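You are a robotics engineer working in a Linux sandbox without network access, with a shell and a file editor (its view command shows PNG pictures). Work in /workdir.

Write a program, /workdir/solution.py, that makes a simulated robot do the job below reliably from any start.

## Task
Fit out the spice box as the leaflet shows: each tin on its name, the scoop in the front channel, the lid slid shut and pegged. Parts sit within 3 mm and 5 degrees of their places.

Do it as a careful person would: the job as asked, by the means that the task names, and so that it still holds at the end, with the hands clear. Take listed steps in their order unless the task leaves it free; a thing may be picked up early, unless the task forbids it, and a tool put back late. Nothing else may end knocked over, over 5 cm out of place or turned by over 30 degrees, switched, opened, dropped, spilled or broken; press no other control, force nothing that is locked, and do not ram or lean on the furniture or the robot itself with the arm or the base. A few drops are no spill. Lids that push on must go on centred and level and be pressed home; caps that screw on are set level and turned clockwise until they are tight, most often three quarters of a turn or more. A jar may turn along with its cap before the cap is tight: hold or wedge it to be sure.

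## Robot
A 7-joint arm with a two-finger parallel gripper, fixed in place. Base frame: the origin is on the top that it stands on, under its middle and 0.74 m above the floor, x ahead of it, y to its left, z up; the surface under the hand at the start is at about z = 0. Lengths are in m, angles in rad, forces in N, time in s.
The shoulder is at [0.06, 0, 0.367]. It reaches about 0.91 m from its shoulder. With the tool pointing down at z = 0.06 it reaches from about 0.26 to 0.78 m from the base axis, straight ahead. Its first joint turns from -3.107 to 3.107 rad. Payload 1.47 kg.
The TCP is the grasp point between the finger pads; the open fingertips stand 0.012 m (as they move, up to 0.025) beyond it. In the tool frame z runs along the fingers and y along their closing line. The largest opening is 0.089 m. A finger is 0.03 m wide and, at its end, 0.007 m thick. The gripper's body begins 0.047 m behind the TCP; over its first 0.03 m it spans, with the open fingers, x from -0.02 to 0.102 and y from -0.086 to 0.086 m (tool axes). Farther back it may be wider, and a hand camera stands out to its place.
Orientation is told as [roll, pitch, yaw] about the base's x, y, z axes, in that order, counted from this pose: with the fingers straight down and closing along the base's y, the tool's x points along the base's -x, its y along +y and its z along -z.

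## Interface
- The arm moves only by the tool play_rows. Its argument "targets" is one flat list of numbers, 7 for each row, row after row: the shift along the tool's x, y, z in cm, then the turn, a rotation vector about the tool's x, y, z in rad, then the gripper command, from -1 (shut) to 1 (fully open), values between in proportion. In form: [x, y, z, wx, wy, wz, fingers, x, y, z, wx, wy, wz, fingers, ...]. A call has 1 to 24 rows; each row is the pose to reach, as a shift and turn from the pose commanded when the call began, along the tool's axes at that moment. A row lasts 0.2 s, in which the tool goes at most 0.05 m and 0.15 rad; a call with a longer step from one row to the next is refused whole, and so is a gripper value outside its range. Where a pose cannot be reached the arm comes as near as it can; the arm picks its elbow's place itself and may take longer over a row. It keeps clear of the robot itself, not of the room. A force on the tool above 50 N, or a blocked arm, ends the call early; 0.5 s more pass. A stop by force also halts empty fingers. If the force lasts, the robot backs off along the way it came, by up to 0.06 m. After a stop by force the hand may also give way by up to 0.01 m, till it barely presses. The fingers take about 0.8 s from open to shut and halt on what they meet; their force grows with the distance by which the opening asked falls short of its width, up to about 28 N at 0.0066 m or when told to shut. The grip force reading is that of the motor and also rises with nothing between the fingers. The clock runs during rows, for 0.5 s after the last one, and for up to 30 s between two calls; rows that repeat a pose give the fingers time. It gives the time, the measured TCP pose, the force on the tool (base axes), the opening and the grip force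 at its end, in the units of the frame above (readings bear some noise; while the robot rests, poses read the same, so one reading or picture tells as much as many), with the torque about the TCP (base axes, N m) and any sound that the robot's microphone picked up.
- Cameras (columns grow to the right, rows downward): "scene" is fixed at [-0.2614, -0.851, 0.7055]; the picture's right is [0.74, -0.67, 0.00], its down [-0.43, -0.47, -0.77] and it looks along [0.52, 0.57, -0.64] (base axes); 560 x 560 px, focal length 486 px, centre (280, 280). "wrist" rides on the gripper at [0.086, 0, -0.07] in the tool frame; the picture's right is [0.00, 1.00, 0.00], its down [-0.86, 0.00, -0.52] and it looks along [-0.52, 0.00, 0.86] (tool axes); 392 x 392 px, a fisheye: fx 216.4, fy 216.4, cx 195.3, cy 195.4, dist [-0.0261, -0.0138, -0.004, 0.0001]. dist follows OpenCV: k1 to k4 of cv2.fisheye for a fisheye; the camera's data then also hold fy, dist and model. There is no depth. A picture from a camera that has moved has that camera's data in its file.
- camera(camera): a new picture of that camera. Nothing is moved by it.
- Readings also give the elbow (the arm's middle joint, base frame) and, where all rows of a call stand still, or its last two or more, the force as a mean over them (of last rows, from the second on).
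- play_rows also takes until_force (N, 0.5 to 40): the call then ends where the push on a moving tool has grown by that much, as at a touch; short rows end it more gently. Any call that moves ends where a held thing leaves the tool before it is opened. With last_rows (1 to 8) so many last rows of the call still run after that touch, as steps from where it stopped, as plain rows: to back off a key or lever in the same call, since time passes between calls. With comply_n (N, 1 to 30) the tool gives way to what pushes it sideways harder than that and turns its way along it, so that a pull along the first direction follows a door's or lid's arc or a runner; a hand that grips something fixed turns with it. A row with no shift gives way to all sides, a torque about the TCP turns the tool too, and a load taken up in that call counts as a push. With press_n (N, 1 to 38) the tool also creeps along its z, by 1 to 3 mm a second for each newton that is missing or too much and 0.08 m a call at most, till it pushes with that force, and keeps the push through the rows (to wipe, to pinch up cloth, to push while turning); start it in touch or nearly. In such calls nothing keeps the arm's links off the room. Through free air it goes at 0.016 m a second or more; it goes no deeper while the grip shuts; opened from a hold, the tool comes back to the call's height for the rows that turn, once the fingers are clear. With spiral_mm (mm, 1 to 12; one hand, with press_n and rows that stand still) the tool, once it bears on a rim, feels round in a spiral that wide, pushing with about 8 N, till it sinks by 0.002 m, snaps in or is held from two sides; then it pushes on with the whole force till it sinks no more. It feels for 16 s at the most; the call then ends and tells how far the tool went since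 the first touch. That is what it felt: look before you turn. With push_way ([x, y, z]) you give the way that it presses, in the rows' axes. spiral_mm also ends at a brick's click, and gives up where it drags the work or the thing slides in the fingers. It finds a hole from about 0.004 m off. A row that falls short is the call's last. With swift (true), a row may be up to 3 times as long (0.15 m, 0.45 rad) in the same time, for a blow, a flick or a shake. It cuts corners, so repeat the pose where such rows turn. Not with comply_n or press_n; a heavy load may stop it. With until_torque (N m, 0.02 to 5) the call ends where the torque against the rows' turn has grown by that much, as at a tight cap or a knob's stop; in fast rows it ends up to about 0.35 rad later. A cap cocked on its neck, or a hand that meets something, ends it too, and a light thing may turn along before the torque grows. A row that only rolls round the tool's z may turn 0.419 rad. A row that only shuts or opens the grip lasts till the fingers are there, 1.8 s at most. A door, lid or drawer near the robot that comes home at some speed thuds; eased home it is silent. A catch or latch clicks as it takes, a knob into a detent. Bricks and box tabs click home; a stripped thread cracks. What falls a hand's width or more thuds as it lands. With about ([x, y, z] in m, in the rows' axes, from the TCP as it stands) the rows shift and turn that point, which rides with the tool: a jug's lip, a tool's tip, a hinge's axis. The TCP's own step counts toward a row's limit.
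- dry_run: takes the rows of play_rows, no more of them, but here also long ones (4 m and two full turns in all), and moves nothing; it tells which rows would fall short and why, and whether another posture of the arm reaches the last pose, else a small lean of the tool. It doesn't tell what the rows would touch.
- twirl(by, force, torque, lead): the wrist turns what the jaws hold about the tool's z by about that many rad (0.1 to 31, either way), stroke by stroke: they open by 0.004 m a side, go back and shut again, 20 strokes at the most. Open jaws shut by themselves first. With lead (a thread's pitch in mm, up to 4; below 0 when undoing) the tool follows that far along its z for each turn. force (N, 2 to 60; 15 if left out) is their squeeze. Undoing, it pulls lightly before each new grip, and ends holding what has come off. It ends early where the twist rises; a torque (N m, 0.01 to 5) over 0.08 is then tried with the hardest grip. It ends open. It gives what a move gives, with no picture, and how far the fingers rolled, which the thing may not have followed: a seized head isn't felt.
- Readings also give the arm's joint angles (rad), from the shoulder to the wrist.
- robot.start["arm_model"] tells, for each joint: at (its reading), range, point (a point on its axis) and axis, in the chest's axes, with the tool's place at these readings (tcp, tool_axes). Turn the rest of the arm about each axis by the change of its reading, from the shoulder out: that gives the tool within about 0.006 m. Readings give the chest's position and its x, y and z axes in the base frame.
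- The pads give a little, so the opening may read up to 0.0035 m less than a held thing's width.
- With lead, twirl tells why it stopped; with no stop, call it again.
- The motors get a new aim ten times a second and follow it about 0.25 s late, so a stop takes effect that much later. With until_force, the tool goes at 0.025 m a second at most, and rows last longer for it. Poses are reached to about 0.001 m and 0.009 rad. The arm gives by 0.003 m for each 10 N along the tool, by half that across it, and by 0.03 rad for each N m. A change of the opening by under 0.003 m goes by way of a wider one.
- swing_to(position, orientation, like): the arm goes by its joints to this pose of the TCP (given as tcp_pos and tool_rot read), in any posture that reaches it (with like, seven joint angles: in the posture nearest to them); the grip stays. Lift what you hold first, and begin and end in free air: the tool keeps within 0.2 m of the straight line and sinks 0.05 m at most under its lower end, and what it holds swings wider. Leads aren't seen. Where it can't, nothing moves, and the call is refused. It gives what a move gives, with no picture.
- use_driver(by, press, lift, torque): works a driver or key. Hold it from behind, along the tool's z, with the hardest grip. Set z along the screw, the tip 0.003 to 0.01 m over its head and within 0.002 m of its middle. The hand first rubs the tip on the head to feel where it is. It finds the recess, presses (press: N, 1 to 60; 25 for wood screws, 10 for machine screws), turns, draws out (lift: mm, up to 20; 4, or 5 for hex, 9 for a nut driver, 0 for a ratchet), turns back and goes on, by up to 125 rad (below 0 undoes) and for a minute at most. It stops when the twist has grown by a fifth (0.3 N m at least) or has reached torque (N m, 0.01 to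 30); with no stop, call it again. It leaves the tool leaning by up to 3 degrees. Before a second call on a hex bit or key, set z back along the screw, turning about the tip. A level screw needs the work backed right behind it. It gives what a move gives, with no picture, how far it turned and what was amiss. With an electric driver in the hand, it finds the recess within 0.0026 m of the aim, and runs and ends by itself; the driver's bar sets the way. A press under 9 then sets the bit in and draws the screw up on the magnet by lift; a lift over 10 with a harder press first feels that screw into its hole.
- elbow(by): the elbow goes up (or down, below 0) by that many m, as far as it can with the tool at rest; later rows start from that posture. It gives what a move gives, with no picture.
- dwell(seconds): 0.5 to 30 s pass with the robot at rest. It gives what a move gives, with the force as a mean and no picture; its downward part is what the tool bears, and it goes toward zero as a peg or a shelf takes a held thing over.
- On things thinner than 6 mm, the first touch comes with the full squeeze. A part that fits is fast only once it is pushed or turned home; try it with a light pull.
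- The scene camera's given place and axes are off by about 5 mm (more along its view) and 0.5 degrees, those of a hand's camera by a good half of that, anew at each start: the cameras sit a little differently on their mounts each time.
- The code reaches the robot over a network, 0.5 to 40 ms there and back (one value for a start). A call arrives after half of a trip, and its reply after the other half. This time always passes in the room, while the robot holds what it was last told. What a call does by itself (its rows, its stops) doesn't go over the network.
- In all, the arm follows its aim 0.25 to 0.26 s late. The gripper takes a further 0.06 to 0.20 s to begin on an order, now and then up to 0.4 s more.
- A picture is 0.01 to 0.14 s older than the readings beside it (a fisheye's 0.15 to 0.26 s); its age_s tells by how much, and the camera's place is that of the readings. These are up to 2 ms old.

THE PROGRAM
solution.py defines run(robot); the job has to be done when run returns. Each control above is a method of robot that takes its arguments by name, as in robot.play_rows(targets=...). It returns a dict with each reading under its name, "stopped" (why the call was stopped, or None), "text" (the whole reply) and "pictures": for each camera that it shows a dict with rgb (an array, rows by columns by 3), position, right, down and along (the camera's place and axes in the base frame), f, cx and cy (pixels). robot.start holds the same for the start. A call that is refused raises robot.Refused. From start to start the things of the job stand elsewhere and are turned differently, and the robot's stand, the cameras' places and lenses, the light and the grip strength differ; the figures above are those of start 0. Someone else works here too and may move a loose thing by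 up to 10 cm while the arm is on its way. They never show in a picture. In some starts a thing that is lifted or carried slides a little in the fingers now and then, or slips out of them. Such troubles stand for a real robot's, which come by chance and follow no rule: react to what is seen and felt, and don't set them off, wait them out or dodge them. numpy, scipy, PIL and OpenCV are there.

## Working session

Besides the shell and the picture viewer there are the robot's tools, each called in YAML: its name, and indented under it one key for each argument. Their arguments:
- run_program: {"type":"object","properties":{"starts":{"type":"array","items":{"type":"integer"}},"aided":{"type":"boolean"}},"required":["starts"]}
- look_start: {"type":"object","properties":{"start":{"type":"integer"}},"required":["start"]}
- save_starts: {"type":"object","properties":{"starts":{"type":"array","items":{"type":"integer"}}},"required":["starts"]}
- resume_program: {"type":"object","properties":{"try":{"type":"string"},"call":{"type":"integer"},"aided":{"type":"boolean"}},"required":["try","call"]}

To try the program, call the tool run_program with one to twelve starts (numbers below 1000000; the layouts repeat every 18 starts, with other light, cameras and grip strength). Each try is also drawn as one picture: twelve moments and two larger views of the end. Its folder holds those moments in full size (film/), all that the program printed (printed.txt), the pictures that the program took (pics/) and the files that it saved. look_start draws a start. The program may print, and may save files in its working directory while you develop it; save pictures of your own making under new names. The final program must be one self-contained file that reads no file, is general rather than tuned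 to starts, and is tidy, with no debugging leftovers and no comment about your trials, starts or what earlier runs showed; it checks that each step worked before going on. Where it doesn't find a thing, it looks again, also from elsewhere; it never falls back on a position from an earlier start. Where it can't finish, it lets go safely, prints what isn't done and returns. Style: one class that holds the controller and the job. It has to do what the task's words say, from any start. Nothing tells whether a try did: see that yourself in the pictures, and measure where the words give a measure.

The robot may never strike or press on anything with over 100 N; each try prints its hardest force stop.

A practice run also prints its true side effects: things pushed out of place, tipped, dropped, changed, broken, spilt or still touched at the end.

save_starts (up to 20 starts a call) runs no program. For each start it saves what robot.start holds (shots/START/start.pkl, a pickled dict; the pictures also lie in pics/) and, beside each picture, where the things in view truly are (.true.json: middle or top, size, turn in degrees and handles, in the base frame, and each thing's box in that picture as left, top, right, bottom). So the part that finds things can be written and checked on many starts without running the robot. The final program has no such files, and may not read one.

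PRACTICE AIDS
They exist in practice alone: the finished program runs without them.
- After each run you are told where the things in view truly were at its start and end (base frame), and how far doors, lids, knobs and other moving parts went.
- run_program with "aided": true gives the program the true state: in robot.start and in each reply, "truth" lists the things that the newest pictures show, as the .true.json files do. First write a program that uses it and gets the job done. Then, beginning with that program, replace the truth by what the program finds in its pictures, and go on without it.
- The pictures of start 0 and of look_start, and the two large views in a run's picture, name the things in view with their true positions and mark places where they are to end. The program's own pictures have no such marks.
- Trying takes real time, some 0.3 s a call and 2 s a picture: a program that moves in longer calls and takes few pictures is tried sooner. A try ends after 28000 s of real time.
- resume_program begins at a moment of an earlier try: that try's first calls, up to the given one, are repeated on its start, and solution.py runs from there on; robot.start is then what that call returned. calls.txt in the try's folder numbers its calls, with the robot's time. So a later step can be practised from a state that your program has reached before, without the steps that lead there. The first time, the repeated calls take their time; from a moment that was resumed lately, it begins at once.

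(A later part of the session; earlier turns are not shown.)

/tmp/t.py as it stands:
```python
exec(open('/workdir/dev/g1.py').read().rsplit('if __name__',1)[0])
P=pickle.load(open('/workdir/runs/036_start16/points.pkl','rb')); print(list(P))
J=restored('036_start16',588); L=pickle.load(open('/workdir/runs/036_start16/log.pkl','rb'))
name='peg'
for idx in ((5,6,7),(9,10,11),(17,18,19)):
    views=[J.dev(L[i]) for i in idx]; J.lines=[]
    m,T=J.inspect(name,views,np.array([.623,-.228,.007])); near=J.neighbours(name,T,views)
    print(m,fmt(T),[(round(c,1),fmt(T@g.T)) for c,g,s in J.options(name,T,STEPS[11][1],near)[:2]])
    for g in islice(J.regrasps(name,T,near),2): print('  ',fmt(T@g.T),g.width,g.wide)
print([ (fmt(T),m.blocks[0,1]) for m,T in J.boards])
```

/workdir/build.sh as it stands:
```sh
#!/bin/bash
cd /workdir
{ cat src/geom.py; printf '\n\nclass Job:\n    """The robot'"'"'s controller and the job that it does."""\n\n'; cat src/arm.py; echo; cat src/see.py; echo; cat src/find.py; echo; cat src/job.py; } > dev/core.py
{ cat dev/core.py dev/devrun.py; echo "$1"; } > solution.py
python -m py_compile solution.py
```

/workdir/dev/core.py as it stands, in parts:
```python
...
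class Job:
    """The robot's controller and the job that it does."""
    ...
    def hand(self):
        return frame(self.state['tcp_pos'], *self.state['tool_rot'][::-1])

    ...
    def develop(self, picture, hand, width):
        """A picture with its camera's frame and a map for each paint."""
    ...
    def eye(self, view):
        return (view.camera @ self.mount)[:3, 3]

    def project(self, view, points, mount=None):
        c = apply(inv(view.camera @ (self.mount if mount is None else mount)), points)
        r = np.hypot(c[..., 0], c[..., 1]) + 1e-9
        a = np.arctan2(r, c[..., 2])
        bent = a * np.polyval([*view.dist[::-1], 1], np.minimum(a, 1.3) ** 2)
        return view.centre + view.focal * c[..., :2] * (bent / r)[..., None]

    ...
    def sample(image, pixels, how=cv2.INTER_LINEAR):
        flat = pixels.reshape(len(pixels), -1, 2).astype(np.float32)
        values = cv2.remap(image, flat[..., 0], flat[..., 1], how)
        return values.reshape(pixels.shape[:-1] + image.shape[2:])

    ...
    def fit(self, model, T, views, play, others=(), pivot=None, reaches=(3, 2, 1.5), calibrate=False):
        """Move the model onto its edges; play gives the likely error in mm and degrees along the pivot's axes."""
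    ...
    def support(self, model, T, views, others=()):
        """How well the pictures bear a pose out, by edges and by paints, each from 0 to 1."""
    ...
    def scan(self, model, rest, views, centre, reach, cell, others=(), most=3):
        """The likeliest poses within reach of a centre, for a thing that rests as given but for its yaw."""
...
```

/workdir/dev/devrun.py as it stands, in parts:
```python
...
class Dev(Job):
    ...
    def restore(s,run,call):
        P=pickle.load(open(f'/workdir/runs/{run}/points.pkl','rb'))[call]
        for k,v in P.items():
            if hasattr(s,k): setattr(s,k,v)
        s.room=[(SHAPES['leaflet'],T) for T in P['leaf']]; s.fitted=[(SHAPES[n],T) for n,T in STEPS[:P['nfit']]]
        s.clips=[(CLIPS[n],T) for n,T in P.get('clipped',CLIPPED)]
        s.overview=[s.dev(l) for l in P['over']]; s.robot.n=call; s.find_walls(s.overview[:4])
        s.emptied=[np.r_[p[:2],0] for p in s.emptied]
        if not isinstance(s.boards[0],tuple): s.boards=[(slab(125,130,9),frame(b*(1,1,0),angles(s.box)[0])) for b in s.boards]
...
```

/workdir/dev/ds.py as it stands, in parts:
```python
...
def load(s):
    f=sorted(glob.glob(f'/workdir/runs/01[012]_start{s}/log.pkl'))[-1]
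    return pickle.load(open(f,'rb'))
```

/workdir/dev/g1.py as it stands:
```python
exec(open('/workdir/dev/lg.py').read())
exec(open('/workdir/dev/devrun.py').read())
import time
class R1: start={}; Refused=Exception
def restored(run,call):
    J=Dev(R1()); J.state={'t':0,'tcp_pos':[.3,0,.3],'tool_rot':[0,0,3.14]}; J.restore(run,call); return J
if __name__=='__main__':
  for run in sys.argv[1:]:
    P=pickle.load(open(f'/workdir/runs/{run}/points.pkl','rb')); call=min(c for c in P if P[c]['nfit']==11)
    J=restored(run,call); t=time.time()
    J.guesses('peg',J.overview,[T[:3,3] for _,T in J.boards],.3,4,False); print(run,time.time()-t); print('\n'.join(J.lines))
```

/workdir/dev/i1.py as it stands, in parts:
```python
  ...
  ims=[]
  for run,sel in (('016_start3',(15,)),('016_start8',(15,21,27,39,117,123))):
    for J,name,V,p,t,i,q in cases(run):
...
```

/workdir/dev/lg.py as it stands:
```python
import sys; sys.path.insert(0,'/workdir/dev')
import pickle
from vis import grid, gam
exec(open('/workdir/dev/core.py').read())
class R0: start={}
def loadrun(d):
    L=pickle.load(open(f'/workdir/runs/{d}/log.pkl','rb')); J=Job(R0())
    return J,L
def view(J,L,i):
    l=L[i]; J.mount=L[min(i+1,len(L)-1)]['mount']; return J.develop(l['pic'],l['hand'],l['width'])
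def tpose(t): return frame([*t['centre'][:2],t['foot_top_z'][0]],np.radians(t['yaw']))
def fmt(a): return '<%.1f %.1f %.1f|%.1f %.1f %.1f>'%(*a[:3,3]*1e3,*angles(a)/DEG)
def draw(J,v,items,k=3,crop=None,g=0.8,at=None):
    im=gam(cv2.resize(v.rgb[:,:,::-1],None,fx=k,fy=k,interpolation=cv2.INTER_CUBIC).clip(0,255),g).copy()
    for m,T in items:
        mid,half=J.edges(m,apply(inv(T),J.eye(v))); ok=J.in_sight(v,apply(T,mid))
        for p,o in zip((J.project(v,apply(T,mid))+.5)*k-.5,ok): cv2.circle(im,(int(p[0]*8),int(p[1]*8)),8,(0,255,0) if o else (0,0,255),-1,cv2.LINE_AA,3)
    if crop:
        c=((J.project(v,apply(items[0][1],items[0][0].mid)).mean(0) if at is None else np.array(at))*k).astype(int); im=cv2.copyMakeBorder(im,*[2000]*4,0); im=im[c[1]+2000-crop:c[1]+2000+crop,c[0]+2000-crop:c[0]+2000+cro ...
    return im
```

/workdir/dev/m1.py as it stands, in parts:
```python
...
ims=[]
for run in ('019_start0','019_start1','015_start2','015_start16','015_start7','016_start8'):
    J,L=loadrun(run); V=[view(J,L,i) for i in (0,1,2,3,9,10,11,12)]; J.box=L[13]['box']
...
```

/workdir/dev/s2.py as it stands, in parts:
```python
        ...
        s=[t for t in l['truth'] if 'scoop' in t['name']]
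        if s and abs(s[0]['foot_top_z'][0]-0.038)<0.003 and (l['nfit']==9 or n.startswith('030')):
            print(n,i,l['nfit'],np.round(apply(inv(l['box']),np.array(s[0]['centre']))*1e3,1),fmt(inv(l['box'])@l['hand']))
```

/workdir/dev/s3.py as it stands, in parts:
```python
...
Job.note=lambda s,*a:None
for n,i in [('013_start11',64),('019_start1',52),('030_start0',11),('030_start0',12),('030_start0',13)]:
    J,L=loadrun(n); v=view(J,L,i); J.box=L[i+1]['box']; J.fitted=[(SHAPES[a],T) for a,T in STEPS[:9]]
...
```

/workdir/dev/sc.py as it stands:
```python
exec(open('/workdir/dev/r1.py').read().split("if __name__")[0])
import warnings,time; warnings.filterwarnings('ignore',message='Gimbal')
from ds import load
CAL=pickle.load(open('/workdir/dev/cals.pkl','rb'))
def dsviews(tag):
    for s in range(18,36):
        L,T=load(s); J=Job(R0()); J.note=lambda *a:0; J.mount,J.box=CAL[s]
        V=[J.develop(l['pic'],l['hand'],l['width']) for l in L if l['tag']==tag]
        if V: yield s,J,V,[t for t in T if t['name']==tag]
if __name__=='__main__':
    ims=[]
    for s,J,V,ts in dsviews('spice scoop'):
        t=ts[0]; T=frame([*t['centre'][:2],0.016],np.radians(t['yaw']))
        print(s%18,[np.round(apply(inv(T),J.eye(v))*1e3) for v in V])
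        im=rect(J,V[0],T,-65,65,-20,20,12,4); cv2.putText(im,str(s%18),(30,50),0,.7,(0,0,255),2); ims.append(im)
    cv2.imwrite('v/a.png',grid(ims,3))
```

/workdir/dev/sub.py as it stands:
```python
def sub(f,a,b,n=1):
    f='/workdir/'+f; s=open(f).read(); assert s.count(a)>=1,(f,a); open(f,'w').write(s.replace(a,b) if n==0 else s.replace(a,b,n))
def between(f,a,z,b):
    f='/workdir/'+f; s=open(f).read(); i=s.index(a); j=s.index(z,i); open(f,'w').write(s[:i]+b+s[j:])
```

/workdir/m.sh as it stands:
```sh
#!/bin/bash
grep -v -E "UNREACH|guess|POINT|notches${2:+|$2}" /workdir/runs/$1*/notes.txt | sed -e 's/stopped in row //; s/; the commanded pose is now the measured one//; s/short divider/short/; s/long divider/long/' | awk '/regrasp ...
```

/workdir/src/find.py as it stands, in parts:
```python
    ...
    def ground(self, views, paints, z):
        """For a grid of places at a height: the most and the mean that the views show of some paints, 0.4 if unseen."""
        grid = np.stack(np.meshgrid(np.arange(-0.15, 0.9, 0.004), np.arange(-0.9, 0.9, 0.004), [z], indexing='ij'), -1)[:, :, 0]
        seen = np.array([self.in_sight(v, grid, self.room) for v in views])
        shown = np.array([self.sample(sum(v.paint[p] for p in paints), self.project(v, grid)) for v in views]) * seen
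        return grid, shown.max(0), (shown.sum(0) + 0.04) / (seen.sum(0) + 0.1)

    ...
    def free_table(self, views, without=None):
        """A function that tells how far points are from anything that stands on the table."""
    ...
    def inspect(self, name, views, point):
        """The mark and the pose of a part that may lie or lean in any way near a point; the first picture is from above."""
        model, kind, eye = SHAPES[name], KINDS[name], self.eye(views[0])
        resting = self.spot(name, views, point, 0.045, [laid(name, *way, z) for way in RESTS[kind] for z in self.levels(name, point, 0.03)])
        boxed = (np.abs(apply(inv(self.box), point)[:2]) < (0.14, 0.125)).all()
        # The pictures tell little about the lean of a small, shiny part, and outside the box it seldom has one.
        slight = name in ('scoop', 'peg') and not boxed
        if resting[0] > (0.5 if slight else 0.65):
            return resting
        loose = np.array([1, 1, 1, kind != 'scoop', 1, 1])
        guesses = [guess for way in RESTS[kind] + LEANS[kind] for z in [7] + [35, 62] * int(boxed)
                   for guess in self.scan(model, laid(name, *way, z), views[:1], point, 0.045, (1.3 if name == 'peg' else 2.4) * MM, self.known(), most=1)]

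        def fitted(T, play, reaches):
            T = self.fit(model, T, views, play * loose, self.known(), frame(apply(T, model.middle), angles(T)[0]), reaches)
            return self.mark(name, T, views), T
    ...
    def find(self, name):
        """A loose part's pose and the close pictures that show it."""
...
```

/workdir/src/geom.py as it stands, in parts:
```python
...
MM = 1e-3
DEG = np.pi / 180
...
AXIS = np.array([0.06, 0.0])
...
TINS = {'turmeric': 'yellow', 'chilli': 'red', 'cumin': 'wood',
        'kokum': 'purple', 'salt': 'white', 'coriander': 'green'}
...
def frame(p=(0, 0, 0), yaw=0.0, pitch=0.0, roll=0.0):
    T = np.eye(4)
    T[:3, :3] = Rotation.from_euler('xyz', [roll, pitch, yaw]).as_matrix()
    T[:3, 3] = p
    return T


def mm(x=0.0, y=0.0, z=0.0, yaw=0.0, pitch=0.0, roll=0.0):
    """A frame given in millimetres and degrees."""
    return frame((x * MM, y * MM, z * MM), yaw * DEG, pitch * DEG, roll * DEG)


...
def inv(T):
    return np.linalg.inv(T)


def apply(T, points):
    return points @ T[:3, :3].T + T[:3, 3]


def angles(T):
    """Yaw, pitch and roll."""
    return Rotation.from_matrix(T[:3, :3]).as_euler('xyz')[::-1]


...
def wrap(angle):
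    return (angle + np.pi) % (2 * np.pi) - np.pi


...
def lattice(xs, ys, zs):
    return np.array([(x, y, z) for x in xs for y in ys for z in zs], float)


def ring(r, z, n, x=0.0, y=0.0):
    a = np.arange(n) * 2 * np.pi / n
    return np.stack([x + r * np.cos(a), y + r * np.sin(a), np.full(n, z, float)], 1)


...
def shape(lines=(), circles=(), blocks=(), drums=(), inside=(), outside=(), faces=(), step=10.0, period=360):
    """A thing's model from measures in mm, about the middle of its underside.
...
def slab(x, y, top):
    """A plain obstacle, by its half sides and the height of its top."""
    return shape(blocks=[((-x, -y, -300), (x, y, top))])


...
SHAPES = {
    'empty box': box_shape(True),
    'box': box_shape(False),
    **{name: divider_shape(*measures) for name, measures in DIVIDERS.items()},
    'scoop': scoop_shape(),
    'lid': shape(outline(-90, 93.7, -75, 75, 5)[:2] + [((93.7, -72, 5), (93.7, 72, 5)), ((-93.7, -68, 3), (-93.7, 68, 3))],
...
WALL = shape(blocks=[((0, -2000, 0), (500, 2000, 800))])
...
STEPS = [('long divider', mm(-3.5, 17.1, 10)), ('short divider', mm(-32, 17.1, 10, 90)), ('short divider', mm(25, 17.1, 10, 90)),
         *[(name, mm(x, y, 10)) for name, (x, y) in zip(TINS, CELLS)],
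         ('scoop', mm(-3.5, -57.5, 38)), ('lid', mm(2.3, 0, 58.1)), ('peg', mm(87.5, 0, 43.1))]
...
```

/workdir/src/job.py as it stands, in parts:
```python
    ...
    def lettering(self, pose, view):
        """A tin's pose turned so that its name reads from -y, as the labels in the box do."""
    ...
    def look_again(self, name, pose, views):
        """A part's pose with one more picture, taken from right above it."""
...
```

```bash
cd /workdir; cat dev/ds.py; python - <<'E'
exec(open('/workdir/dev/sub.py').read())
between('src/find.py',"    def find_walls(","    def free_table(",'''    @staticmethod
    def best_rectangle(grid, votes, centre, cell):
        """The frame of the rectangle round a centre that gathers the most votes, and its spans in mm; cell is in mm too."""
        def rectangle(yaw):
            T = frame(centre, yaw * DEG)
            sums = np.histogram2d(*apply(inv(T), grid).reshape(-1, 3).T[:2], 240, [(-120 * cell * MM, 120 * cell * MM)] * 2, weights=votes.ravel())[0]
            spans = [(100, 140)] * 2
            for axis in (0, 1, 0, 1):
                total = np.cumsum(np.moveaxis(sums, axis, 0)[:, slice(*spans[1 - axis])].sum(1))
                spans[axis] = (total[:100].argmin() + 1, total[140:].argmax() + 141)
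            return sums[slice(*spans[0]), slice(*spans[1])].sum(), T, cell * (np.array(spans) - 120)

        rough = max(range(0, 90, 4), key=lambda yaw: rectangle(yaw)[0])
        return max(map(rectangle, range(rough - 3, rough + 4)), key=first)[1:]

    def find_walls(self, views):
        """Fit a rectangle to the table's top, and take walls to stand on its edges but for the robot's own."""
        grid, _, shown = self.ground(views, ('table',), 0.003)
        T, ((x0, x1), (y0, y1)) = self.best_rectangle(grid, shown - 0.4, self.box[:3, 3], 10)
        edges = [T @ mm(yaw=yaw) @ mm(far) for yaw, far in ((0, x1), (90, y1), (180, -x0), (270, -y0))]
        self.room += [(WALL, edge) for edge in edges if apply(inv(edge), np.r_[AXIS, 0])[0] < -0.3]

    def find_boards(self, views):
        """Fit a rectangle to each of the two boards that the parts lie on."""
        grid, _, shown = self.ground(views, ('board',), 0.01)
        shown[(np.abs(apply(inv(self.box), grid)[..., :2]) < (0.11, 0.095)).all(2)] = 0
        mask = cv2.morphologyEx((shown > 0.45).astype(np.uint8), cv2.MORPH_OPEN, np.ones((2, 2)))
        outlines = cv2.findContours(cv2.morphologyEx(mask, cv2.MORPH_CLOSE, np.ones((7, 7))), cv2.RETR_EXTERNAL, cv2.CHAIN_APPROX_SIMPLE)[0]
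        votes = mask - self.ground(views, ('table',), 0.01)[1] - 0.1
        self.boards = []
        for contour in sorted((c for c in outlines if cv2.contourArea(c) > 500), key=cv2.contourArea)[::-1][:2]:
            col, row = cv2.minAreaRect(contour)[0]
            T, spans = self.best_rectangle(grid, votes, grid[round(row), round(col)] * (1, 1, 0), 2)
            self.boards.append((slab(*np.ptp(spans, axis=1) / 2, 9), T @ mm(*spans.mean(1))))

''')
between('src/find.py',"        grid, _, shown = self.ground(views, ('board',), 0.01)\n        shown[(np.abs(apply(inv(self.box), grid)[..., :2]) < (0.11, 0.095)).all(2)] = 0\n        mask = cv2.morphologyEx((shown > 0.45).astype(np.uint8), cv2.MORPH_OPEN, np.ones((2, 2)))\n        outlines = cv2.findContours(cv2.morphologyEx(mask, cv2.MORPH_CLOSE, np.ones((7, 7))), cv2.RETR_EXTERNAL, cv2.CHAIN_APPROX_SIMPLE)[0]\n        rectangles","        self.overview, self.emptied","        self.find_boards(views)\n")
E
./build.sh "GIVE_UP=3; RESUME=('031_start16',536)"
cat > dev/b1.py <<'E'
exec(open('/workdir/dev/sc.py').read().rsplit('if __name__',1)[0])
for s in range(18,36):
    L,T=load(s); J=Job(R0()); J.note=lambda *a:0; J.mount,J.box=CAL[s]
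    V=[J.develop(l['pic'],l['hand'],l['width']) for l in L[:4]]
    J.room=[(SHAPES['leaflet'],T) for m,T in J.scan(SHAPES['leaflet'],np.eye(4),V,J.box[:2,3],.55,.008,most=1)]
    t0=time.time(); J.find_boards(V); out=[]
    for t in T:
        if 'board' in t['name']:
            B=frame([*t['centre'][:2],0],np.radians(t['yaw'])); h=np.array(t['size'][:2])/2
            m,E=min(J.boards,key=lambda b:np.linalg.norm(b[1][:2,3]-B[:2,3]))
            c=apply(inv(B)@E,lattice(*zip(m.blocks[0,0,:2],m.blocks[0,1,:2]),[0]))[:,:2]
            out.append(np.round((np.abs(c)-h)*1e3).astype(int).T.tolist())
    print(s%18,out,round(time.time()-t0,1))
E
python dev/b1.py
```

```text
import sys,glob,pickle; sys.path.insert(0,'/workdir/dev')
from vis import *
def load(s):
    f=sorted(glob.glob(f'/workdir/runs/01[012]_start{s}/log.pkl'))[-1]
    return pickle.load(open(f,'rb'))
0 [[[-1, 5, -1, 5], [-3, -3, 5, 5]], [[1, 7, 1, 7], [2, 2, 4, 4]]] 2.8
1 [[[-2, -2, 4, 4], [2, -2, 2, -2]], [[-1, -1, -1, -1], [-4, -4, 2, 2]]] 2.5
2 [[[0, 0, 0, 0], [3, -3, 3, -3]], [[2, 6, 2, 6], [1, 1, 1, 1]]] 4.7
3 [[[-4, -4, 4, 4], [3, -3, 3, -3]], [[1, -1, 1, -1], [-5, -5, 3, 3]]] 2.6
4 [[[-1, 5, -1, 5], [-1, -1, 3, 3]], [[-1, -1, 3, 3], [4, -2, 4, -2]]] 2.7
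5 [[[1, 1, 1, 1], [-4, -4, 4, 4]], [[0, 4, 0, 4], [-1, -1, 3, 3]]] 2.9
6 [[[-2, -2, 4, 4], [3, 1, 3, 1]], [[1, 1, 1, 1], [0, 0, 0, 0]]] 2.7
7 [[[4, 0, 4, 0], [-4, -4, 2, 2]], [[-2, 6, -2, 6], [0, 0, 2, 2]]] 2.6
8 [[[-1, -1, 1, 1], [2, -2, 2, -2]], [[-3, 7, 3, 1], [3, -2, -1, 3]]] 2.6
9 [[[1, 1, 1, 1], [-4, -4, 0, 0]], [[0, 4, 0, 4], [-1, -1, 3, 3]]] 2.7
10 [[[0, 6, 0, 6], [0, 0, 4, 4]], [[-4, -4, 6, 6], [4, -4, 4, -4]]] 2.4
11 [[[0, 0, 0, 0], [2, -2, 2, -2]], [[-2, 6, -2, 6], [-1, -1, 3, 3]]] 2.5
12 [[[-2, 6, -2, 6], [-1, -1, 3, 3]], [[1, -1, 1, -1], [-4, -4, 0, 0]]] 2.5
13 [[[4, -1, -4, 0], [1, -1, 6, -6]], [[-1, -1, 3, 3], [3, -1, 3, -1]]] 2.6
14 [[[-3, -3, 3, 3], [3, -3, 3, -3]], [[-2, 4, -2, 4], [-2, -2, 2, 2]]] 2.7
15 [[[-1, 3, 3, -1], [-4, -8, 0, 4]], [[-5, 1, 9, 3], [6, -6, 1, -2]]] 2.5
16 [[[4, -2, 4, -2], [-5, -5, 5, 5]], [[2, 2, 2, 2], [-3, -3, 3, 3]]] 2.6
17 [[[0, 0, 0, 0], [2, -4, 2, -4]], [[-1, 5, 5, -1], [1, -3, 1, 5]]] 2.9
```

```bash
cd /workdir; sed -i 's/s.robot.n=call; s.find_walls(s.overview\[:4\])/s.robot.n=call; s.find_walls(s.overview[:4]); s.find_boards(s.overview[:4])/' dev/devrun.py; ./build.sh "GIVE_UP=3; RESUME=('031_start16',536)"; python /tmp/t.py
```

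```text
[536, 573, 588, 614]
0.4883549 <632.7 -219.7 7.0|0.0 90.0 122.0> [(np.float64(1.8), '<613.6 -250.3 29.8|-122.0 45.0 0.0>'), (np.float64(2.8), '<613.6 -250.3 29.8|-122.0 45.0 0.0>')]
   <620.0 -240.1 28.0|-122.0 -0.0 0.0> 0.014 0.026
   <616.9 -245.2 28.0|-122.0 -0.0 0.0> 0.014 0.026
0.47946608 <632.0 -206.7 7.0|0.0 90.0 129.0> []
   <626.9 -225.7 24.3|141.0 0.0 0.0> 0.036 0.048
   <630.0 -228.3 28.3|141.0 0.0 0.0> 0.036 0.048
0.4122128 <632.9 -207.9 12.6|47.1 75.4 180.0> []
[('<563.7 -66.3 0.0|46.0 0.0 0.0>', array([0.161, 0.137, 0.009])), ('<166.2 342.6 0.0|54.0 0.0 0.0>', array([0.125, 0.131, 0.009]))]
```

```bash
cd /workdir; python - <<'E'
exec(open('/workdir/dev/sub.py').read())
sub('src/find.py',"        if resting[0] > (0.5 if slight else 0.65):","        if resting[0] > ({'scoop': 0.5, 'peg': 0.36}[name] if slight else 0.65):")
E
./build.sh "GIVE_UP=3; RESUME=('031_start16',536)"
```

```text
(no output)
```

resume_program:
  try: "031_start16"
  call: 536
  aided: true

```text
start 16: the program ran to its end; ended at 944 s after 80 calls; force stops 0; side effects: none; picture: runs/037_start16/film.png
truly, at the start (base frame, m): spice box middle [0.314, 0.098, 0.035], turned -25.0 degrees; long divider middle [0.608, -0.022, 0.032], turned -44.0 degrees; short divider middle [0.6, 0.07, 0.032], turned -44.0 degrees; short divider middle [0.7, -0.028, 0.032], turned -44.0 degrees; turmeric tin middle [0.156, 0.334, 0.033], turned -21.0 degrees; chilli tin middle [0.272, 0.353, 0.033], turned -39.0 degrees; cumin tin middle [0.086, 0.375, 0.033], turned 155.0 degrees; kokum tin middle [0.207, 0.402, 0.033], turned -48.0 degrees; salt tin middle [0.221, 0.285, 0.033], turned -12.0 degrees; coriander tin middle [0.141, 0.451, 0.033],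 turned -57.0 degrees; spice scoop middle [0.105, 0.266, 0.022], turned -37.0 degrees; sliding lid middle [0.495, -0.103, 0.024], turned -44.0 degrees; lid peg middle [0.624, -0.235, 0.007], turned 148.0 degrees; divider board middle [0.562, -0.068, 0.016], turned -44.0 degrees; spice box leaflet middle [0.454, 0.419, 0.133], turned -44.0 degrees
truly, at the end (base frame, m): spice box middle [0.311, 0.095, 0.035], turned -25.0 degrees; sliding lid middle [0.313, 0.093, 0.072], turned -25.0 degrees; lid peg middle [0.39, 0.057, 0.061], turned 92.0 degrees; divider board middle [0.562, -0.069, 0.016], turned -44.0 degrees; spice box leaflet middle [0.454, 0.419, 0.133], turned -44.0 degrees; tin board middle [0.162, 0.342, 0.008], turned -37.0 degrees
The spice box is fitted out, shut and pegged.
fitted 12
```

```bash
cd /workdir; ./m.sh 037 | tail -32
```

```text
 854 c553 v4 spot peg 0.42 <632.9 -220.4 17.0|0.0 90.0 114.5>
 854 c553 v4 spot peg 0.42 <632.1 -220.0 17.0|0.0 90.0 112.5>
 866 c562 v7 spot peg 0.36 <632.4 -219.6 7.0|0.0 90.0 121.2>
 866 c562 v7 near block <583.3 -202.9 10.0|46.4 0.0 0.0>
 866 c563 v7 take peg 1.7 <613.7 -250.5 29.8|-121.2 45.0 0.0>
 875 c567 v8 spot peg 0.42 <632.8 -220.3 7.0|0.0 90.0 122.3>
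 891 c578 v8 grip peg 0.0135 <0.4 0.2 -0.1|0.1 -0.2 -0.2> False q [-0.9  1.1  0.4  1.5  0.6  0.9 -2.2]
 903 c586 v9 truth [-0.9  0.1 -0.8] tilt 1 exp 0 w 13.5
 903 c586 v9 hold peg 0.47 <0.5 0.0 0.4|-0.0 0.1 0.0> 0.47 <0.5 0.0 0.4|-0.0 0.1 0.0>
 919 c597 v9 down peg <-0.3 -0.2 8.1|-0.3 0.1 -0.1>
 922 c599 v9 peg <-0.7 -0.2 2.5|0.2 0.1 -0.1> [-0.2, -0.2, 0.0]
 924 c601 v9 peg <-0.7 -0.2 2.5|0.2 0.1 -0.1> [-1.0, -0.5, -0.3]
 926 c603 v9 peg <-0.7 -0.3 2.3|-0.3 -0.7 0.1> [-0.4, -0.3, 10.5]
 942 c614 v9 press -0.8 [0. 0. 0.] [-1.1, 0.3, 5.0]
```

```bash
cd /workdir; cat > /tmp/t.py <<'E'
exec(open('/workdir/dev/sc.py').read().rsplit('if __name__',1)[0])
def cases():
    for s,J,V,ts in dsviews('lid peg'):
        t=ts[0]
        if t['tilt']<20: yield s%18,J,V,frame([*t['centre'][:2],t['centre'][2]-.018])
    for run,idx,T in (('037_start16',(5,6,7),mm(632.6,-219.8,7,0,90,122)),('037_start16',(8,),mm(632.6,-219.8,7,0,90,122)),('036_start16',(9,10,11),mm(632.1,-206.6,7,0,90,129)),('036_start16',(17,18,19),mm(632.1,-206.6,7,0,90,129))):
        J,L=loadrun(run); yield 'L',J,[view(J,L,i) for i in idx],T
C=list(cases()); pickle.dump([(s,J.mount,V,T) for s,J,V,T in C],open('/tmp/pegs.pkl','wb'))
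ims=[]
for s,J,V,T in C:
    m=SHAPES['peg']; T=J.fit(m,T,V,(3,3,0,0,0,3),(),frame(apply(T,m.middle)),(4,3,2,1.5))
    print(s,[tuple(np.round(J.support(m,T,[v]),2).tolist()) for v in V])
    if s in ('L',0,1): ims+= [draw(J,v,[(m,T)],k=7,crop=140) for v in V[:2]]
cv2.imwrite('v/a.png',grid(ims[:10],5))
E
python /tmp/t.py
```

```text
0 [(0.800000011920929, 1.0499999523162842), (0.5699999928474426, 0.9399999976158142)]
1 [(1.0, 1.0499999523162842), (0.6700000166893005, 0.6600000262260437)]
2 [(0.800000011920929, 1.0499999523162842), (0.550000011920929, 0.949999988079071)]
3 [(0.8999999761581421, 1.0499999523162842), (0.6499999761581421, 0.6499999761581421)]
4 [(1.0, 1.0399999618530273), (0.30000001192092896, 0.5299999713897705)]
5 [(1.0, 1.0499999523162842), (0.4300000071525574, 0.7099999785423279)]
6 [(0.5899999737739563, 1.0499999523162842), (0.4399999976158142, 0.7200000286102295)]
8 [(1.0, 1.0499999523162842), (0.5, 0.7699999809265137)]
9 [(1.0, 1.0499999523162842), (0.27000001072883606, 0.9900000095367432)]
10 [(0.800000011920929, 1.0499999523162842), (0.6200000047683716, 0.9100000262260437)]
11 [(0.699999988079071, 1.0499999523162842), (0.550000011920929, 0.5099999904632568)]
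12 [(0.800000011920929, 1.0499999523162842), (0.6000000238418579, 0.75)]
13 [(0.5, 1.0499999523162842), (0.5600000023841858, 0.6200000047683716)]
14 [(1.0, 1.0499999523162842), (0.550000011920929, 0.6700000166893005)]
15 [(0.8999999761581421, 1.0499999523162842), (0.550000011920929, 0.550000011920929)]
17 [(0.699999988079071, 1.0499999523162842), (0.6200000047683716, 0.7099999785423279)]
L [(0.6000000238418579, 0.3700000047683716), (0.6499999761581421, 0.9100000262260437), (0.550000011920929, 0.6399999856948853)]
L [(0.6200000047683716, 1.0399999618530273)]
L [(0.6100000143051147, 0.800000011920929), (0.5899999737739563, 0.8199999928474426), (0.5199999809265137, 0.7699999809265137)]
L [(0.5699999928474426, 0.6499999761581421), (0.5, 0.8700000047683716), (0.5, 0.7200000286102295)]
```

View /workdir/v/a.png

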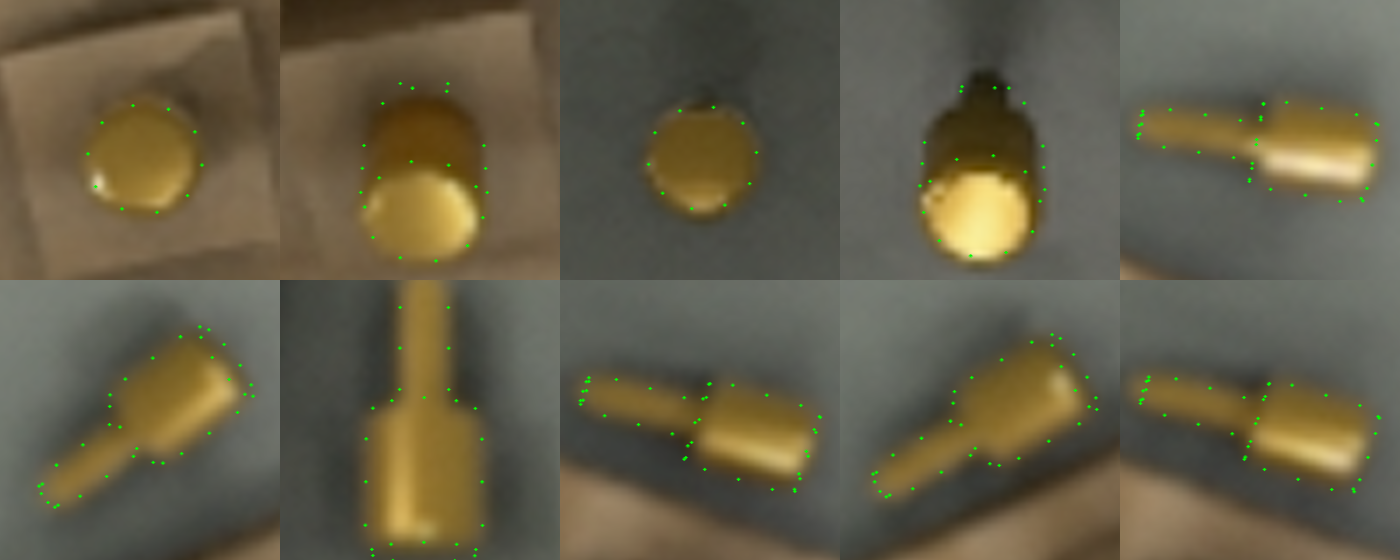

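```bash
cd /workdir; cat > /tmp/t2.py <<'E'
exec(open('/workdir/dev/lg.py').read())
import warnings; warnings.filterwarnings('ignore')
C=pickle.load(open('/tmp/pegs.pkl','rb')); J=Job(R0())
def ev(m):
    a=[];b=[]
    for s,mount,V,T in C:
        J.mount=mount
        T=J.fit(m,T,V,(3,3,0,0,0,3),(),frame(apply(T,m.middle)),(4,3,2,1.5))
        if s=='L': b.append(J.support(m,T,V))
        else: a.append((np.prod(J.support(m,T,V[:1])),np.prod(J.support(m,T,V))))
    a=np.array(a); return np.round(a.min(0),2),np.round(a.mean(0),2),np.round(np.array(b,float),2).tolist()
for top,low,tip,dr,st in ((6.45,6.5,2.2,7,3),(6.2,6.0,1.6,6.6,2.8),(6.0,5.6,1.4,6.4,2.7),(6.2,5.6,1.4,6.2,2.6),(5.7,5.2,1.2,6.4,2.7)):
  for z in ((35.6,18.3,.6),(35.2,18.8,1.0)):
    m=shape(circles=[(top,z[0],0),(low,z[1],0),(tip,z[2],0)],drums=[(dr,19.2,34.8),(st,2,18)],period=0,
      inside=[(np.r_[ring(3,33,4),ring(3,24,4)],'brass yellow board')],outside=[(ring(17,30,8),'brass yellow')])
    print(top,low,tip,dr,st,z,*ev(m))
E
python /tmp/t2.py
```

```text
6.45 6.5 2.2 7 3 (35.6, 18.3, 0.6) [0.49 0.44] [0.86 0.64] [[0.6, 1.05], [0.59, 1.05], [0.57, 1.05], [0.51, 1.05]]
6.45 6.5 2.2 7 3 (35.2, 18.8, 1.0) [0.52 0.55] [0.86 0.68] [[0.69, 1.05], [0.71, 1.05], [0.68, 1.05], [0.64, 1.05]]
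6.2 6.0 1.6 6.6 2.8 (35.6, 18.3, 0.6) [0.56 0.51] [0.83 0.72] [[0.61, 1.05], [0.53, 1.05], [0.63, 1.05], [0.57, 1.05]]
6.2 6.0 1.6 6.6 2.8 (35.2, 18.8, 1.0) [0.49 0.55] [0.83 0.71] [[0.67, 1.05], [0.6, 1.05], [0.69, 1.05], [0.61, 1.05]]
6.0 5.6 1.4 6.4 2.7 (35.6, 18.3, 0.6) [0.58 0.46] [0.77 0.69] [[0.67, 1.05], [0.52, 1.05], [0.68, 1.05], [0.59, 1.05]]
6.0 5.6 1.4 6.4 2.7 (35.2, 18.8, 1.0) [0.58 0.52] [0.76 0.68] [[0.67, 1.05], [0.52, 1.05], [0.66, 1.05], [0.59, 1.05]]
6.2 5.6 1.4 6.2 2.6 (35.6, 18.3, 0.6) [0.56 0.42] [0.85 0.69] [[0.67, 1.05], [0.42, 1.05], [0.69, 1.05], [0.58, 1.05]]
6.2 5.6 1.4 6.2 2.6 (35.2, 18.8, 1.0) [0.42 0.39] [0.84 0.65] [[0.65, 1.05], [0.52, 1.05], [0.67, 1.05], [0.59, 1.05]]
5.7 5.2 1.2 6.4 2.7 (35.6, 18.3, 0.6) [0.35 0.61] [0.7 0.7] [[0.72, 1.05], [0.55, 1.05], [0.65, 1.05], [0.62, 1.05]]
5.7 5.2 1.2 6.4 2.7 (35.2, 18.8, 1.0) [0.35 0.61] [0.69 0.69] [[0.64, 1.05], [0.52, 1.05], [0.67, 1.05], [0.57, 1.05]]
```

```bash
cd /workdir; python - <<'E'
exec(open('/workdir/dev/sub.py').read())
between('src/geom.py',"    'peg': shape(","    'block':","""    'peg': shape(circles=[(6.35, 35.2, 0), (6.3, 18.8, 0), (2, 1, 0)], drums=[(6.9, 19.2, 34.8), (3, 2, 18)], period=0,
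                 inside=[(np.r_[ring(3, 33, 4), ring(3, 24, 4)], 'brass yellow board'),
                         (np.r_[ring(3, 33, 4), ring(3, 24, 4), ring(1, 15, 2), ring(1, 8, 2)], 'brass yellow')],
                 outside=[(ring(17, 30, 8), 'brass yellow')]),
""")
E
./build.sh "GIVE_UP=5"; sed -i '/^for top/,$d' /tmp/t2.py; echo "print(*ev(SHAPES['peg']))" >> /tmp/t2.py; python /tmp/t2.py; python dev/g1.py 031_start9 031_start5 031_start16 2>&1 | tail -16
```

```text
[0.63 0.54] [0.83 0.66] [[0.69, 0.84], [0.68, 1.05], [0.67, 0.92], [0.64, 0.94]]
031_start9 7.161449909210205
   0 c551 v-1 guess peg 0.54 <263.0 -209.0 10.0|0.0 0.0 0.0>
   0 c551 v-1 guess peg 0.21 <253.5 483.0 16.9|0.0 90.0 -0.0>
   0 c551 v-1 guess peg 0.2 <301.9 459.8 16.9|0.0 90.0 12.4>
   0 c551 v-1 guess peg 0.09 <266.0 -167.0 10.0|0.0 0.0 0.0>
031_start5 6.23937726020813
   0 c690 v-1 guess peg 0.44 <222.0 -281.0 10.0|0.0 0.0 0.0>
   0 c690 v-1 guess peg 0.34 <337.0 562.3 10.0|0.0 0.0 0.0>
   0 c690 v-1 guess peg 0.28 <276.9 463.9 16.9|0.0 90.0 -99.3>
   0 c690 v-1 guess peg 0.2 <295.5 401.9 16.9|0.0 90.0 -111.7>
031_start16 7.0722150802612305
   0 c536 v-1 guess peg 0.27 <197.0 297.5 16.9|0.0 90.0 -136.6>
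   0 c536 v-1 guess peg 0.24 <175.7 383.0 16.9|0.0 90.0 111.7>
   0 c536 v-1 guess peg 0.21 <594.7 -223.7 16.9|0.0 90.0 37.2>
   0 c536 v-1 guess peg 0.2 <181.2 342.6 10.0|0.0 0.0 0.0>
```

```bash
cd /workdir; cat > /tmp/t.py <<'E'
exec(open('/workdir/dev/sc.py').read().rsplit('if __name__',1)[0])
D=[]
for run in ('031_start9','031_start5','031_start16','016_start1','016_start3','016_start4','016_start8','015_start7','013_start11'):
    J,L=loadrun(run); J.note=lambda *a:0
    for i,l in enumerate(L):
        if l['held'] or not l['truth'] or not 3<=l['nfit']<9 or l['hand'][2,3]>0.16: continue
        name=STEPS[l['nfit']][0]
        for t in l['truth']:
            if t['name']==name+' tin' and t['tilt']<3 and np.linalg.norm(np.array(t['centre'][:2])-l['box'][:2,3])>.12 and np.linalg.norm(np.array(t['centre'][:2])-l['hand'][:2,3])<.08:
                v=view(J,L,i); T=J.fit(SHAPES[name],frame([*t['centre'][:2],t['foot_top_z'][0]],np.radians(t['yaw'])),[v],(3,3,0,0,0,0),reaches=(4,3,2,1.5))
                D.append((run,i,name,J.mount,v.rgb.astype(np.uint8),{k:getattr(v,k) for k in 'camera hand width dist focal centre'.split()},T))
pickle.dump(D,open('dev/letters.pkl','wb')); print(len(D))
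ims=[]
for run,i,name,mount,rgb,vv,T in D[:48]:
    J.mount=mount; v=SimpleNamespace(rgb=rgb.astype(np.float32),**vv)
    ticks=np.arange(-25,25,1/3); P=MM*lattice(ticks,-ticks,[30]).reshape(150,150,3).transpose(1,0,2)
    im=J.sample(v.rgb,J.project(v,apply(T,P)),cv2.INTER_CUBIC).clip(0,255)[...,::-1].astype(np.uint8).copy()
    cv2.putText(im,'%d'%(v.hand[2,3]*1e3),(2,12),0,.4,(0,0,255),1); ims.append(im)
cv2.imwrite('v/a.png',grid(ims,8))
E
python /tmp/t.py
```

```text
51
```

View /workdir/v/a.png

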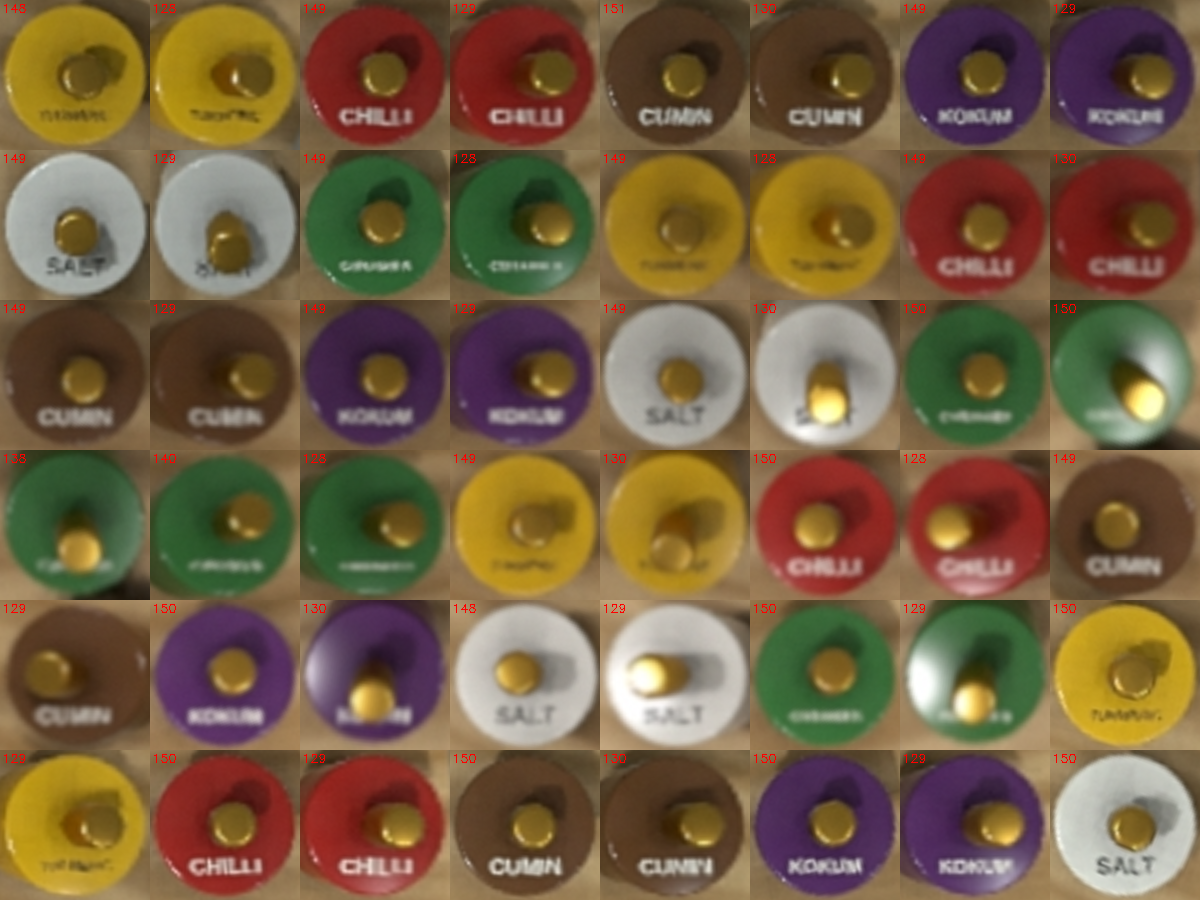

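```bash
cd /workdir; cat > /tmp/t2.py <<'E'
exec(open('/workdir/dev/sc.py').read().rsplit('if __name__',1)[0])
D=[(name,mount,SimpleNamespace(rgb=rgb.astype(np.float32),**vv),T) for run,i,name,mount,rgb,vv,T in pickle.load(open('dev/letters.pkl','rb')) if vv['hand'][2,3]>.145]
J=Job(R0())
for name in TINS:
    for s,K,V,ts in dsviews(name+' tin'):
        t=ts[0]; T=K.fit(SHAPES[name],frame([*t['centre'][:2],t['foot_top_z'][0]],np.radians(t['yaw'])),V[:1],(3,3,0,0,0,0),reaches=(4,3,2,1.5))
        v=V[0]; v.paint=v.hue=None; D.append((name,K.mount,v,T))
pickle.dump(D,open('/tmp/D.pkl','wb')); print(len(D))
E
python /tmp/t2.py; cat > /tmp/t3.py <<'E'
exec(open('/workdir/dev/lg.py').read())
D=pickle.load(open('/tmp/D.pkl','rb')); J=Job(R0()); R={}
def add(k,n,e): R.setdefault(k,[]).append((n,e))
for name,mount,v,T in D:
    J.mount=mount; P=J.lettering(T,v); e0=wrap(angles(inv(T)@P)[0])/DEG; add('old',name,e0)
    A=np.arange(-14,14.1,.5)
    band=MM*lattice(np.arange(-14,14.1,.5),np.arange(-19,-8.9,.5),[30]).reshape(57,21,3)
    I=np.array([J.sample(v.rgb,J.project(v,apply(P@mm(yaw=a),band)),cv2.INTER_CUBIC).mean(2) for a in A])
    sign=-1 if name in('turmeric','salt') else 1
    g=np.diff(I[:,4:-4],axis=2)
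    add('rows',name,e0+A[(g.mean(1)**2).sum(1).argmax()])
    add('rows1',name,e0+A[np.abs(g.mean(1)).sum(1).argmax()])
    g=np.diff(I,axis=2); 
    add('mirror',name,e0+A[(g*g[:,::-1]).sum((1,2)).argmax()])
    gs=gaussian_filter1d(g,3,axis=1)
    add('mirror3',name,e0+A[(gs*gs[:,::-1]).sum((1,2)).argmax()])
    add('mirror3d',name,e0+A[((gs-gs[:,::-1])**2).sum((1,2)).argmin()])
    gs=gaussian_filter1d(g,6,axis=1)
    add('mirror6d',name,e0+A[((gs-gs[:,::-1])**2).sum((1,2)).argmin()])
for k,l in R.items():
    e=np.array([x for _,x in l]); print(k,'rms %.1f >3: %d >4.5: %d max %.0f'%(np.sqrt(np.mean(np.clip(e,-12,12)**2)),(abs(e)>3).sum(),(abs(e)>4.5).sum(),abs(e).max()),[ '%.1f/%.1f'%(np.median([x for n,x in l if n==t]),np.std([x for n,x in l if n==t])) for t in TINS])
E
python /tmp/t3.py
```

```text
79
old rms 3.8 >3: 38 >4.5: 12 max 10 ['-2.0/3.0', '1.0/3.6', '-2.0/2.5', '1.0/5.0', '2.0/3.4', '2.0/4.5']
rows rms 1.5 >3: 2 >4.5: 1 max 12 ['-0.0/0.6', '-0.7/0.6', '-0.0/0.3', '-0.0/0.2', '0.5/2.4', '0.0/1.2']
rows1 rms 1.7 >3: 1 >4.5: 1 max 15 ['-0.0/0.7', '-1.0/0.6', '0.5/0.6', '0.0/0.5', '1.0/3.0', '0.0/1.0']
mirror rms 1.8 >3: 4 >4.5: 2 max 14 ['0.0/0.7', '-0.7/0.6', '-0.5/0.5', '-0.2/0.3', '-0.5/3.4', '0.0/1.6']
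mirror3 rms 1.6 >3: 3 >4.5: 1 max 14 ['0.0/0.6', '-1.0/0.7', '-0.0/0.3', '-0.0/0.2', '-0.5/3.2', '0.0/1.2']
mirror3d rms 4.0 >3: 10 >4.5: 9 max 22 ['0.0/0.6', '-1.0/0.5', '-0.0/0.3', '-0.0/0.2', '-0.2/9.3', '0.0/1.6']
mirror6d rms 3.5 >3: 7 >4.5: 7 max 22 ['-0.0/0.6', '-1.0/0.5', '-0.0/0.3', '0.0/0.0', '-0.2/8.1', '0.0/8.8']
```

```bash
cd /workdir; python - <<'E'
exec(open('/workdir/dev/sub.py').read())
between('src/job.py',"    def lettering(","    def look_again(",'''    def lettering(self, pose, view):
        """A tin's pose turned so that its name reads from -y, as the labels in the box do."""
        ticks = np.arange(-24, 24.1, 0.5)
        top = self.sample(view.rgb, self.project(view, apply(pose, MM * lattice(ticks, ticks, [30]).reshape(97, 97, 3))), cv2.INTER_CUBIC).mean(2)
        fine = np.abs(top - cv2.GaussianBlur(top, (0, 0), 2.5))

        def band(image, yaw, low, high):
            points = apply(mm(yaw=yaw), lattice(ticks[24:-24], np.arange(low, high + 0.1, 0.5), [0]))
            return self.sample(image, 2 * points[:, 1::-1] + 48, cv2.INTER_CUBIC).reshape(49, -1)

        rough = max(range(0, 360, 2), key=lambda yaw: np.sqrt(np.abs(band(fine, yaw, -16.5, -11.5))).mean())
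        return pose @ mm(yaw=max(rough + np.arange(-12, 12.1, 0.5), key=lambda yaw: (np.diff(band(top, yaw, -19.5, -10).mean(0)) ** 2).sum()))

''')
E
./build.sh "GIVE_UP=5"; cat > /tmp/t3.py <<'E'
exec(open('/workdir/dev/lg.py').read())
D=pickle.load(open('/tmp/D.pkl','rb')); J=Job(R0()); E=[]
for name,mount,v,T in D:
    J.mount=mount; E.append((name,round(wrap(angles(inv(T)@J.lettering(T,v))[0])/DEG,1)))
print(np.std([e for n,e in E]),[x for x in E if abs(x[1])>1.6])
E
python /tmp/t3.py
```

```text
1.4202903941509122 [('salt', np.float64(10.5)), ('coriander', np.float64(2.5)), ('salt', np.float64(3.0))]
```

```bash
cd /workdir; cat > /tmp/t3.py <<'E'
exec(open('/workdir/dev/lg.py').read())
D=pickle.load(open('/tmp/D.pkl','rb')); J=Job(R0()); R={}
for name,mount,v,T in D:
    J.mount=mount; ticks=np.arange(-24,24.1,.5)
    top=J.sample(v.rgb,J.project(v,apply(T,MM*lattice(ticks,ticks,[30]).reshape(97,97,3))),cv2.INTER_CUBIC).mean(2)
    fine=np.abs(top-cv2.GaussianBlur(top,(0,0),2.5))
    def band(image,yaw,low,high):
        p=apply(mm(yaw=yaw),lattice(ticks[24:-24],np.arange(low,high+.1,.5),[0])); return J.sample(image,2*p[:,1::-1]+48,cv2.INTER_CUBIC).reshape(49,-1)
    rough=max(range(-180,180,2),key=lambda y:np.sqrt(np.abs(band(fine,y,-16.5,-11.5))).mean())
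    A=rough+np.arange(-12,12.1,.5)
    k=np.ones((15,15),np.uint8); ink=cv2.morphologyEx(top,cv2.MORPH_BLACKHAT if name in('salt','turmeric') else cv2.MORPH_TOPHAT,cv2.getStructuringElement(cv2.MORPH_ELLIPSE,(11,11)))
    for key,f in dict(rows=lambda y:(np.diff(band(top,y,-19.5,-10).mean(0))**2).sum(),med=lambda y:(np.median(np.diff(band(top,y,-19.5,-10)),axis=0)**2).sum(),
       ink=lambda y:(np.diff(band(ink,y,-19.5,-9).mean(0))**2).sum(),sq=lambda y:((lambda g:(np.sign(g)*np.sqrt(np.abs(g))).mean(0))(np.diff(band(top,y,-19.5,-10)))**2).sum(),
       low=lambda y:(np.diff(band(top,y,-19.5,-14).mean(0))**2).sum()).items():
        R.setdefault(key,[]).append((name,float(max(A,key=f)),rough))
for k,E in R.items(): print(k,round(np.std([e for n,e,r in E]),2),[x for x in E if abs(x[1])>2.1])
E
python /tmp/t3.py
```

```text
rows 1.42 [('salt', 10.5, 4), ('coriander', 2.5, 6), ('salt', 3.0, 2)]
med 1.53 [('salt', 8.0, 4), ('turmeric', 2.5, -6), ('turmeric', -2.5, -2), ('turmeric', 3.0, -2), ('turmeric', -2.5, -4), ('salt', -3.0, -2), ('salt', 2.5, 2)]
ink 0.81 []
sq 1.67 [('salt', 13.0, 4), ('coriander', 2.5, 6), ('salt', 3.0, 2)]
low 1.81 [('salt', 10.0, 4), ('coriander', 2.5, 6), ('turmeric', -2.5, -4), ('salt', -3.0, -6), ('salt', -2.5, 4), ('salt', 7.5, 2)]
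```

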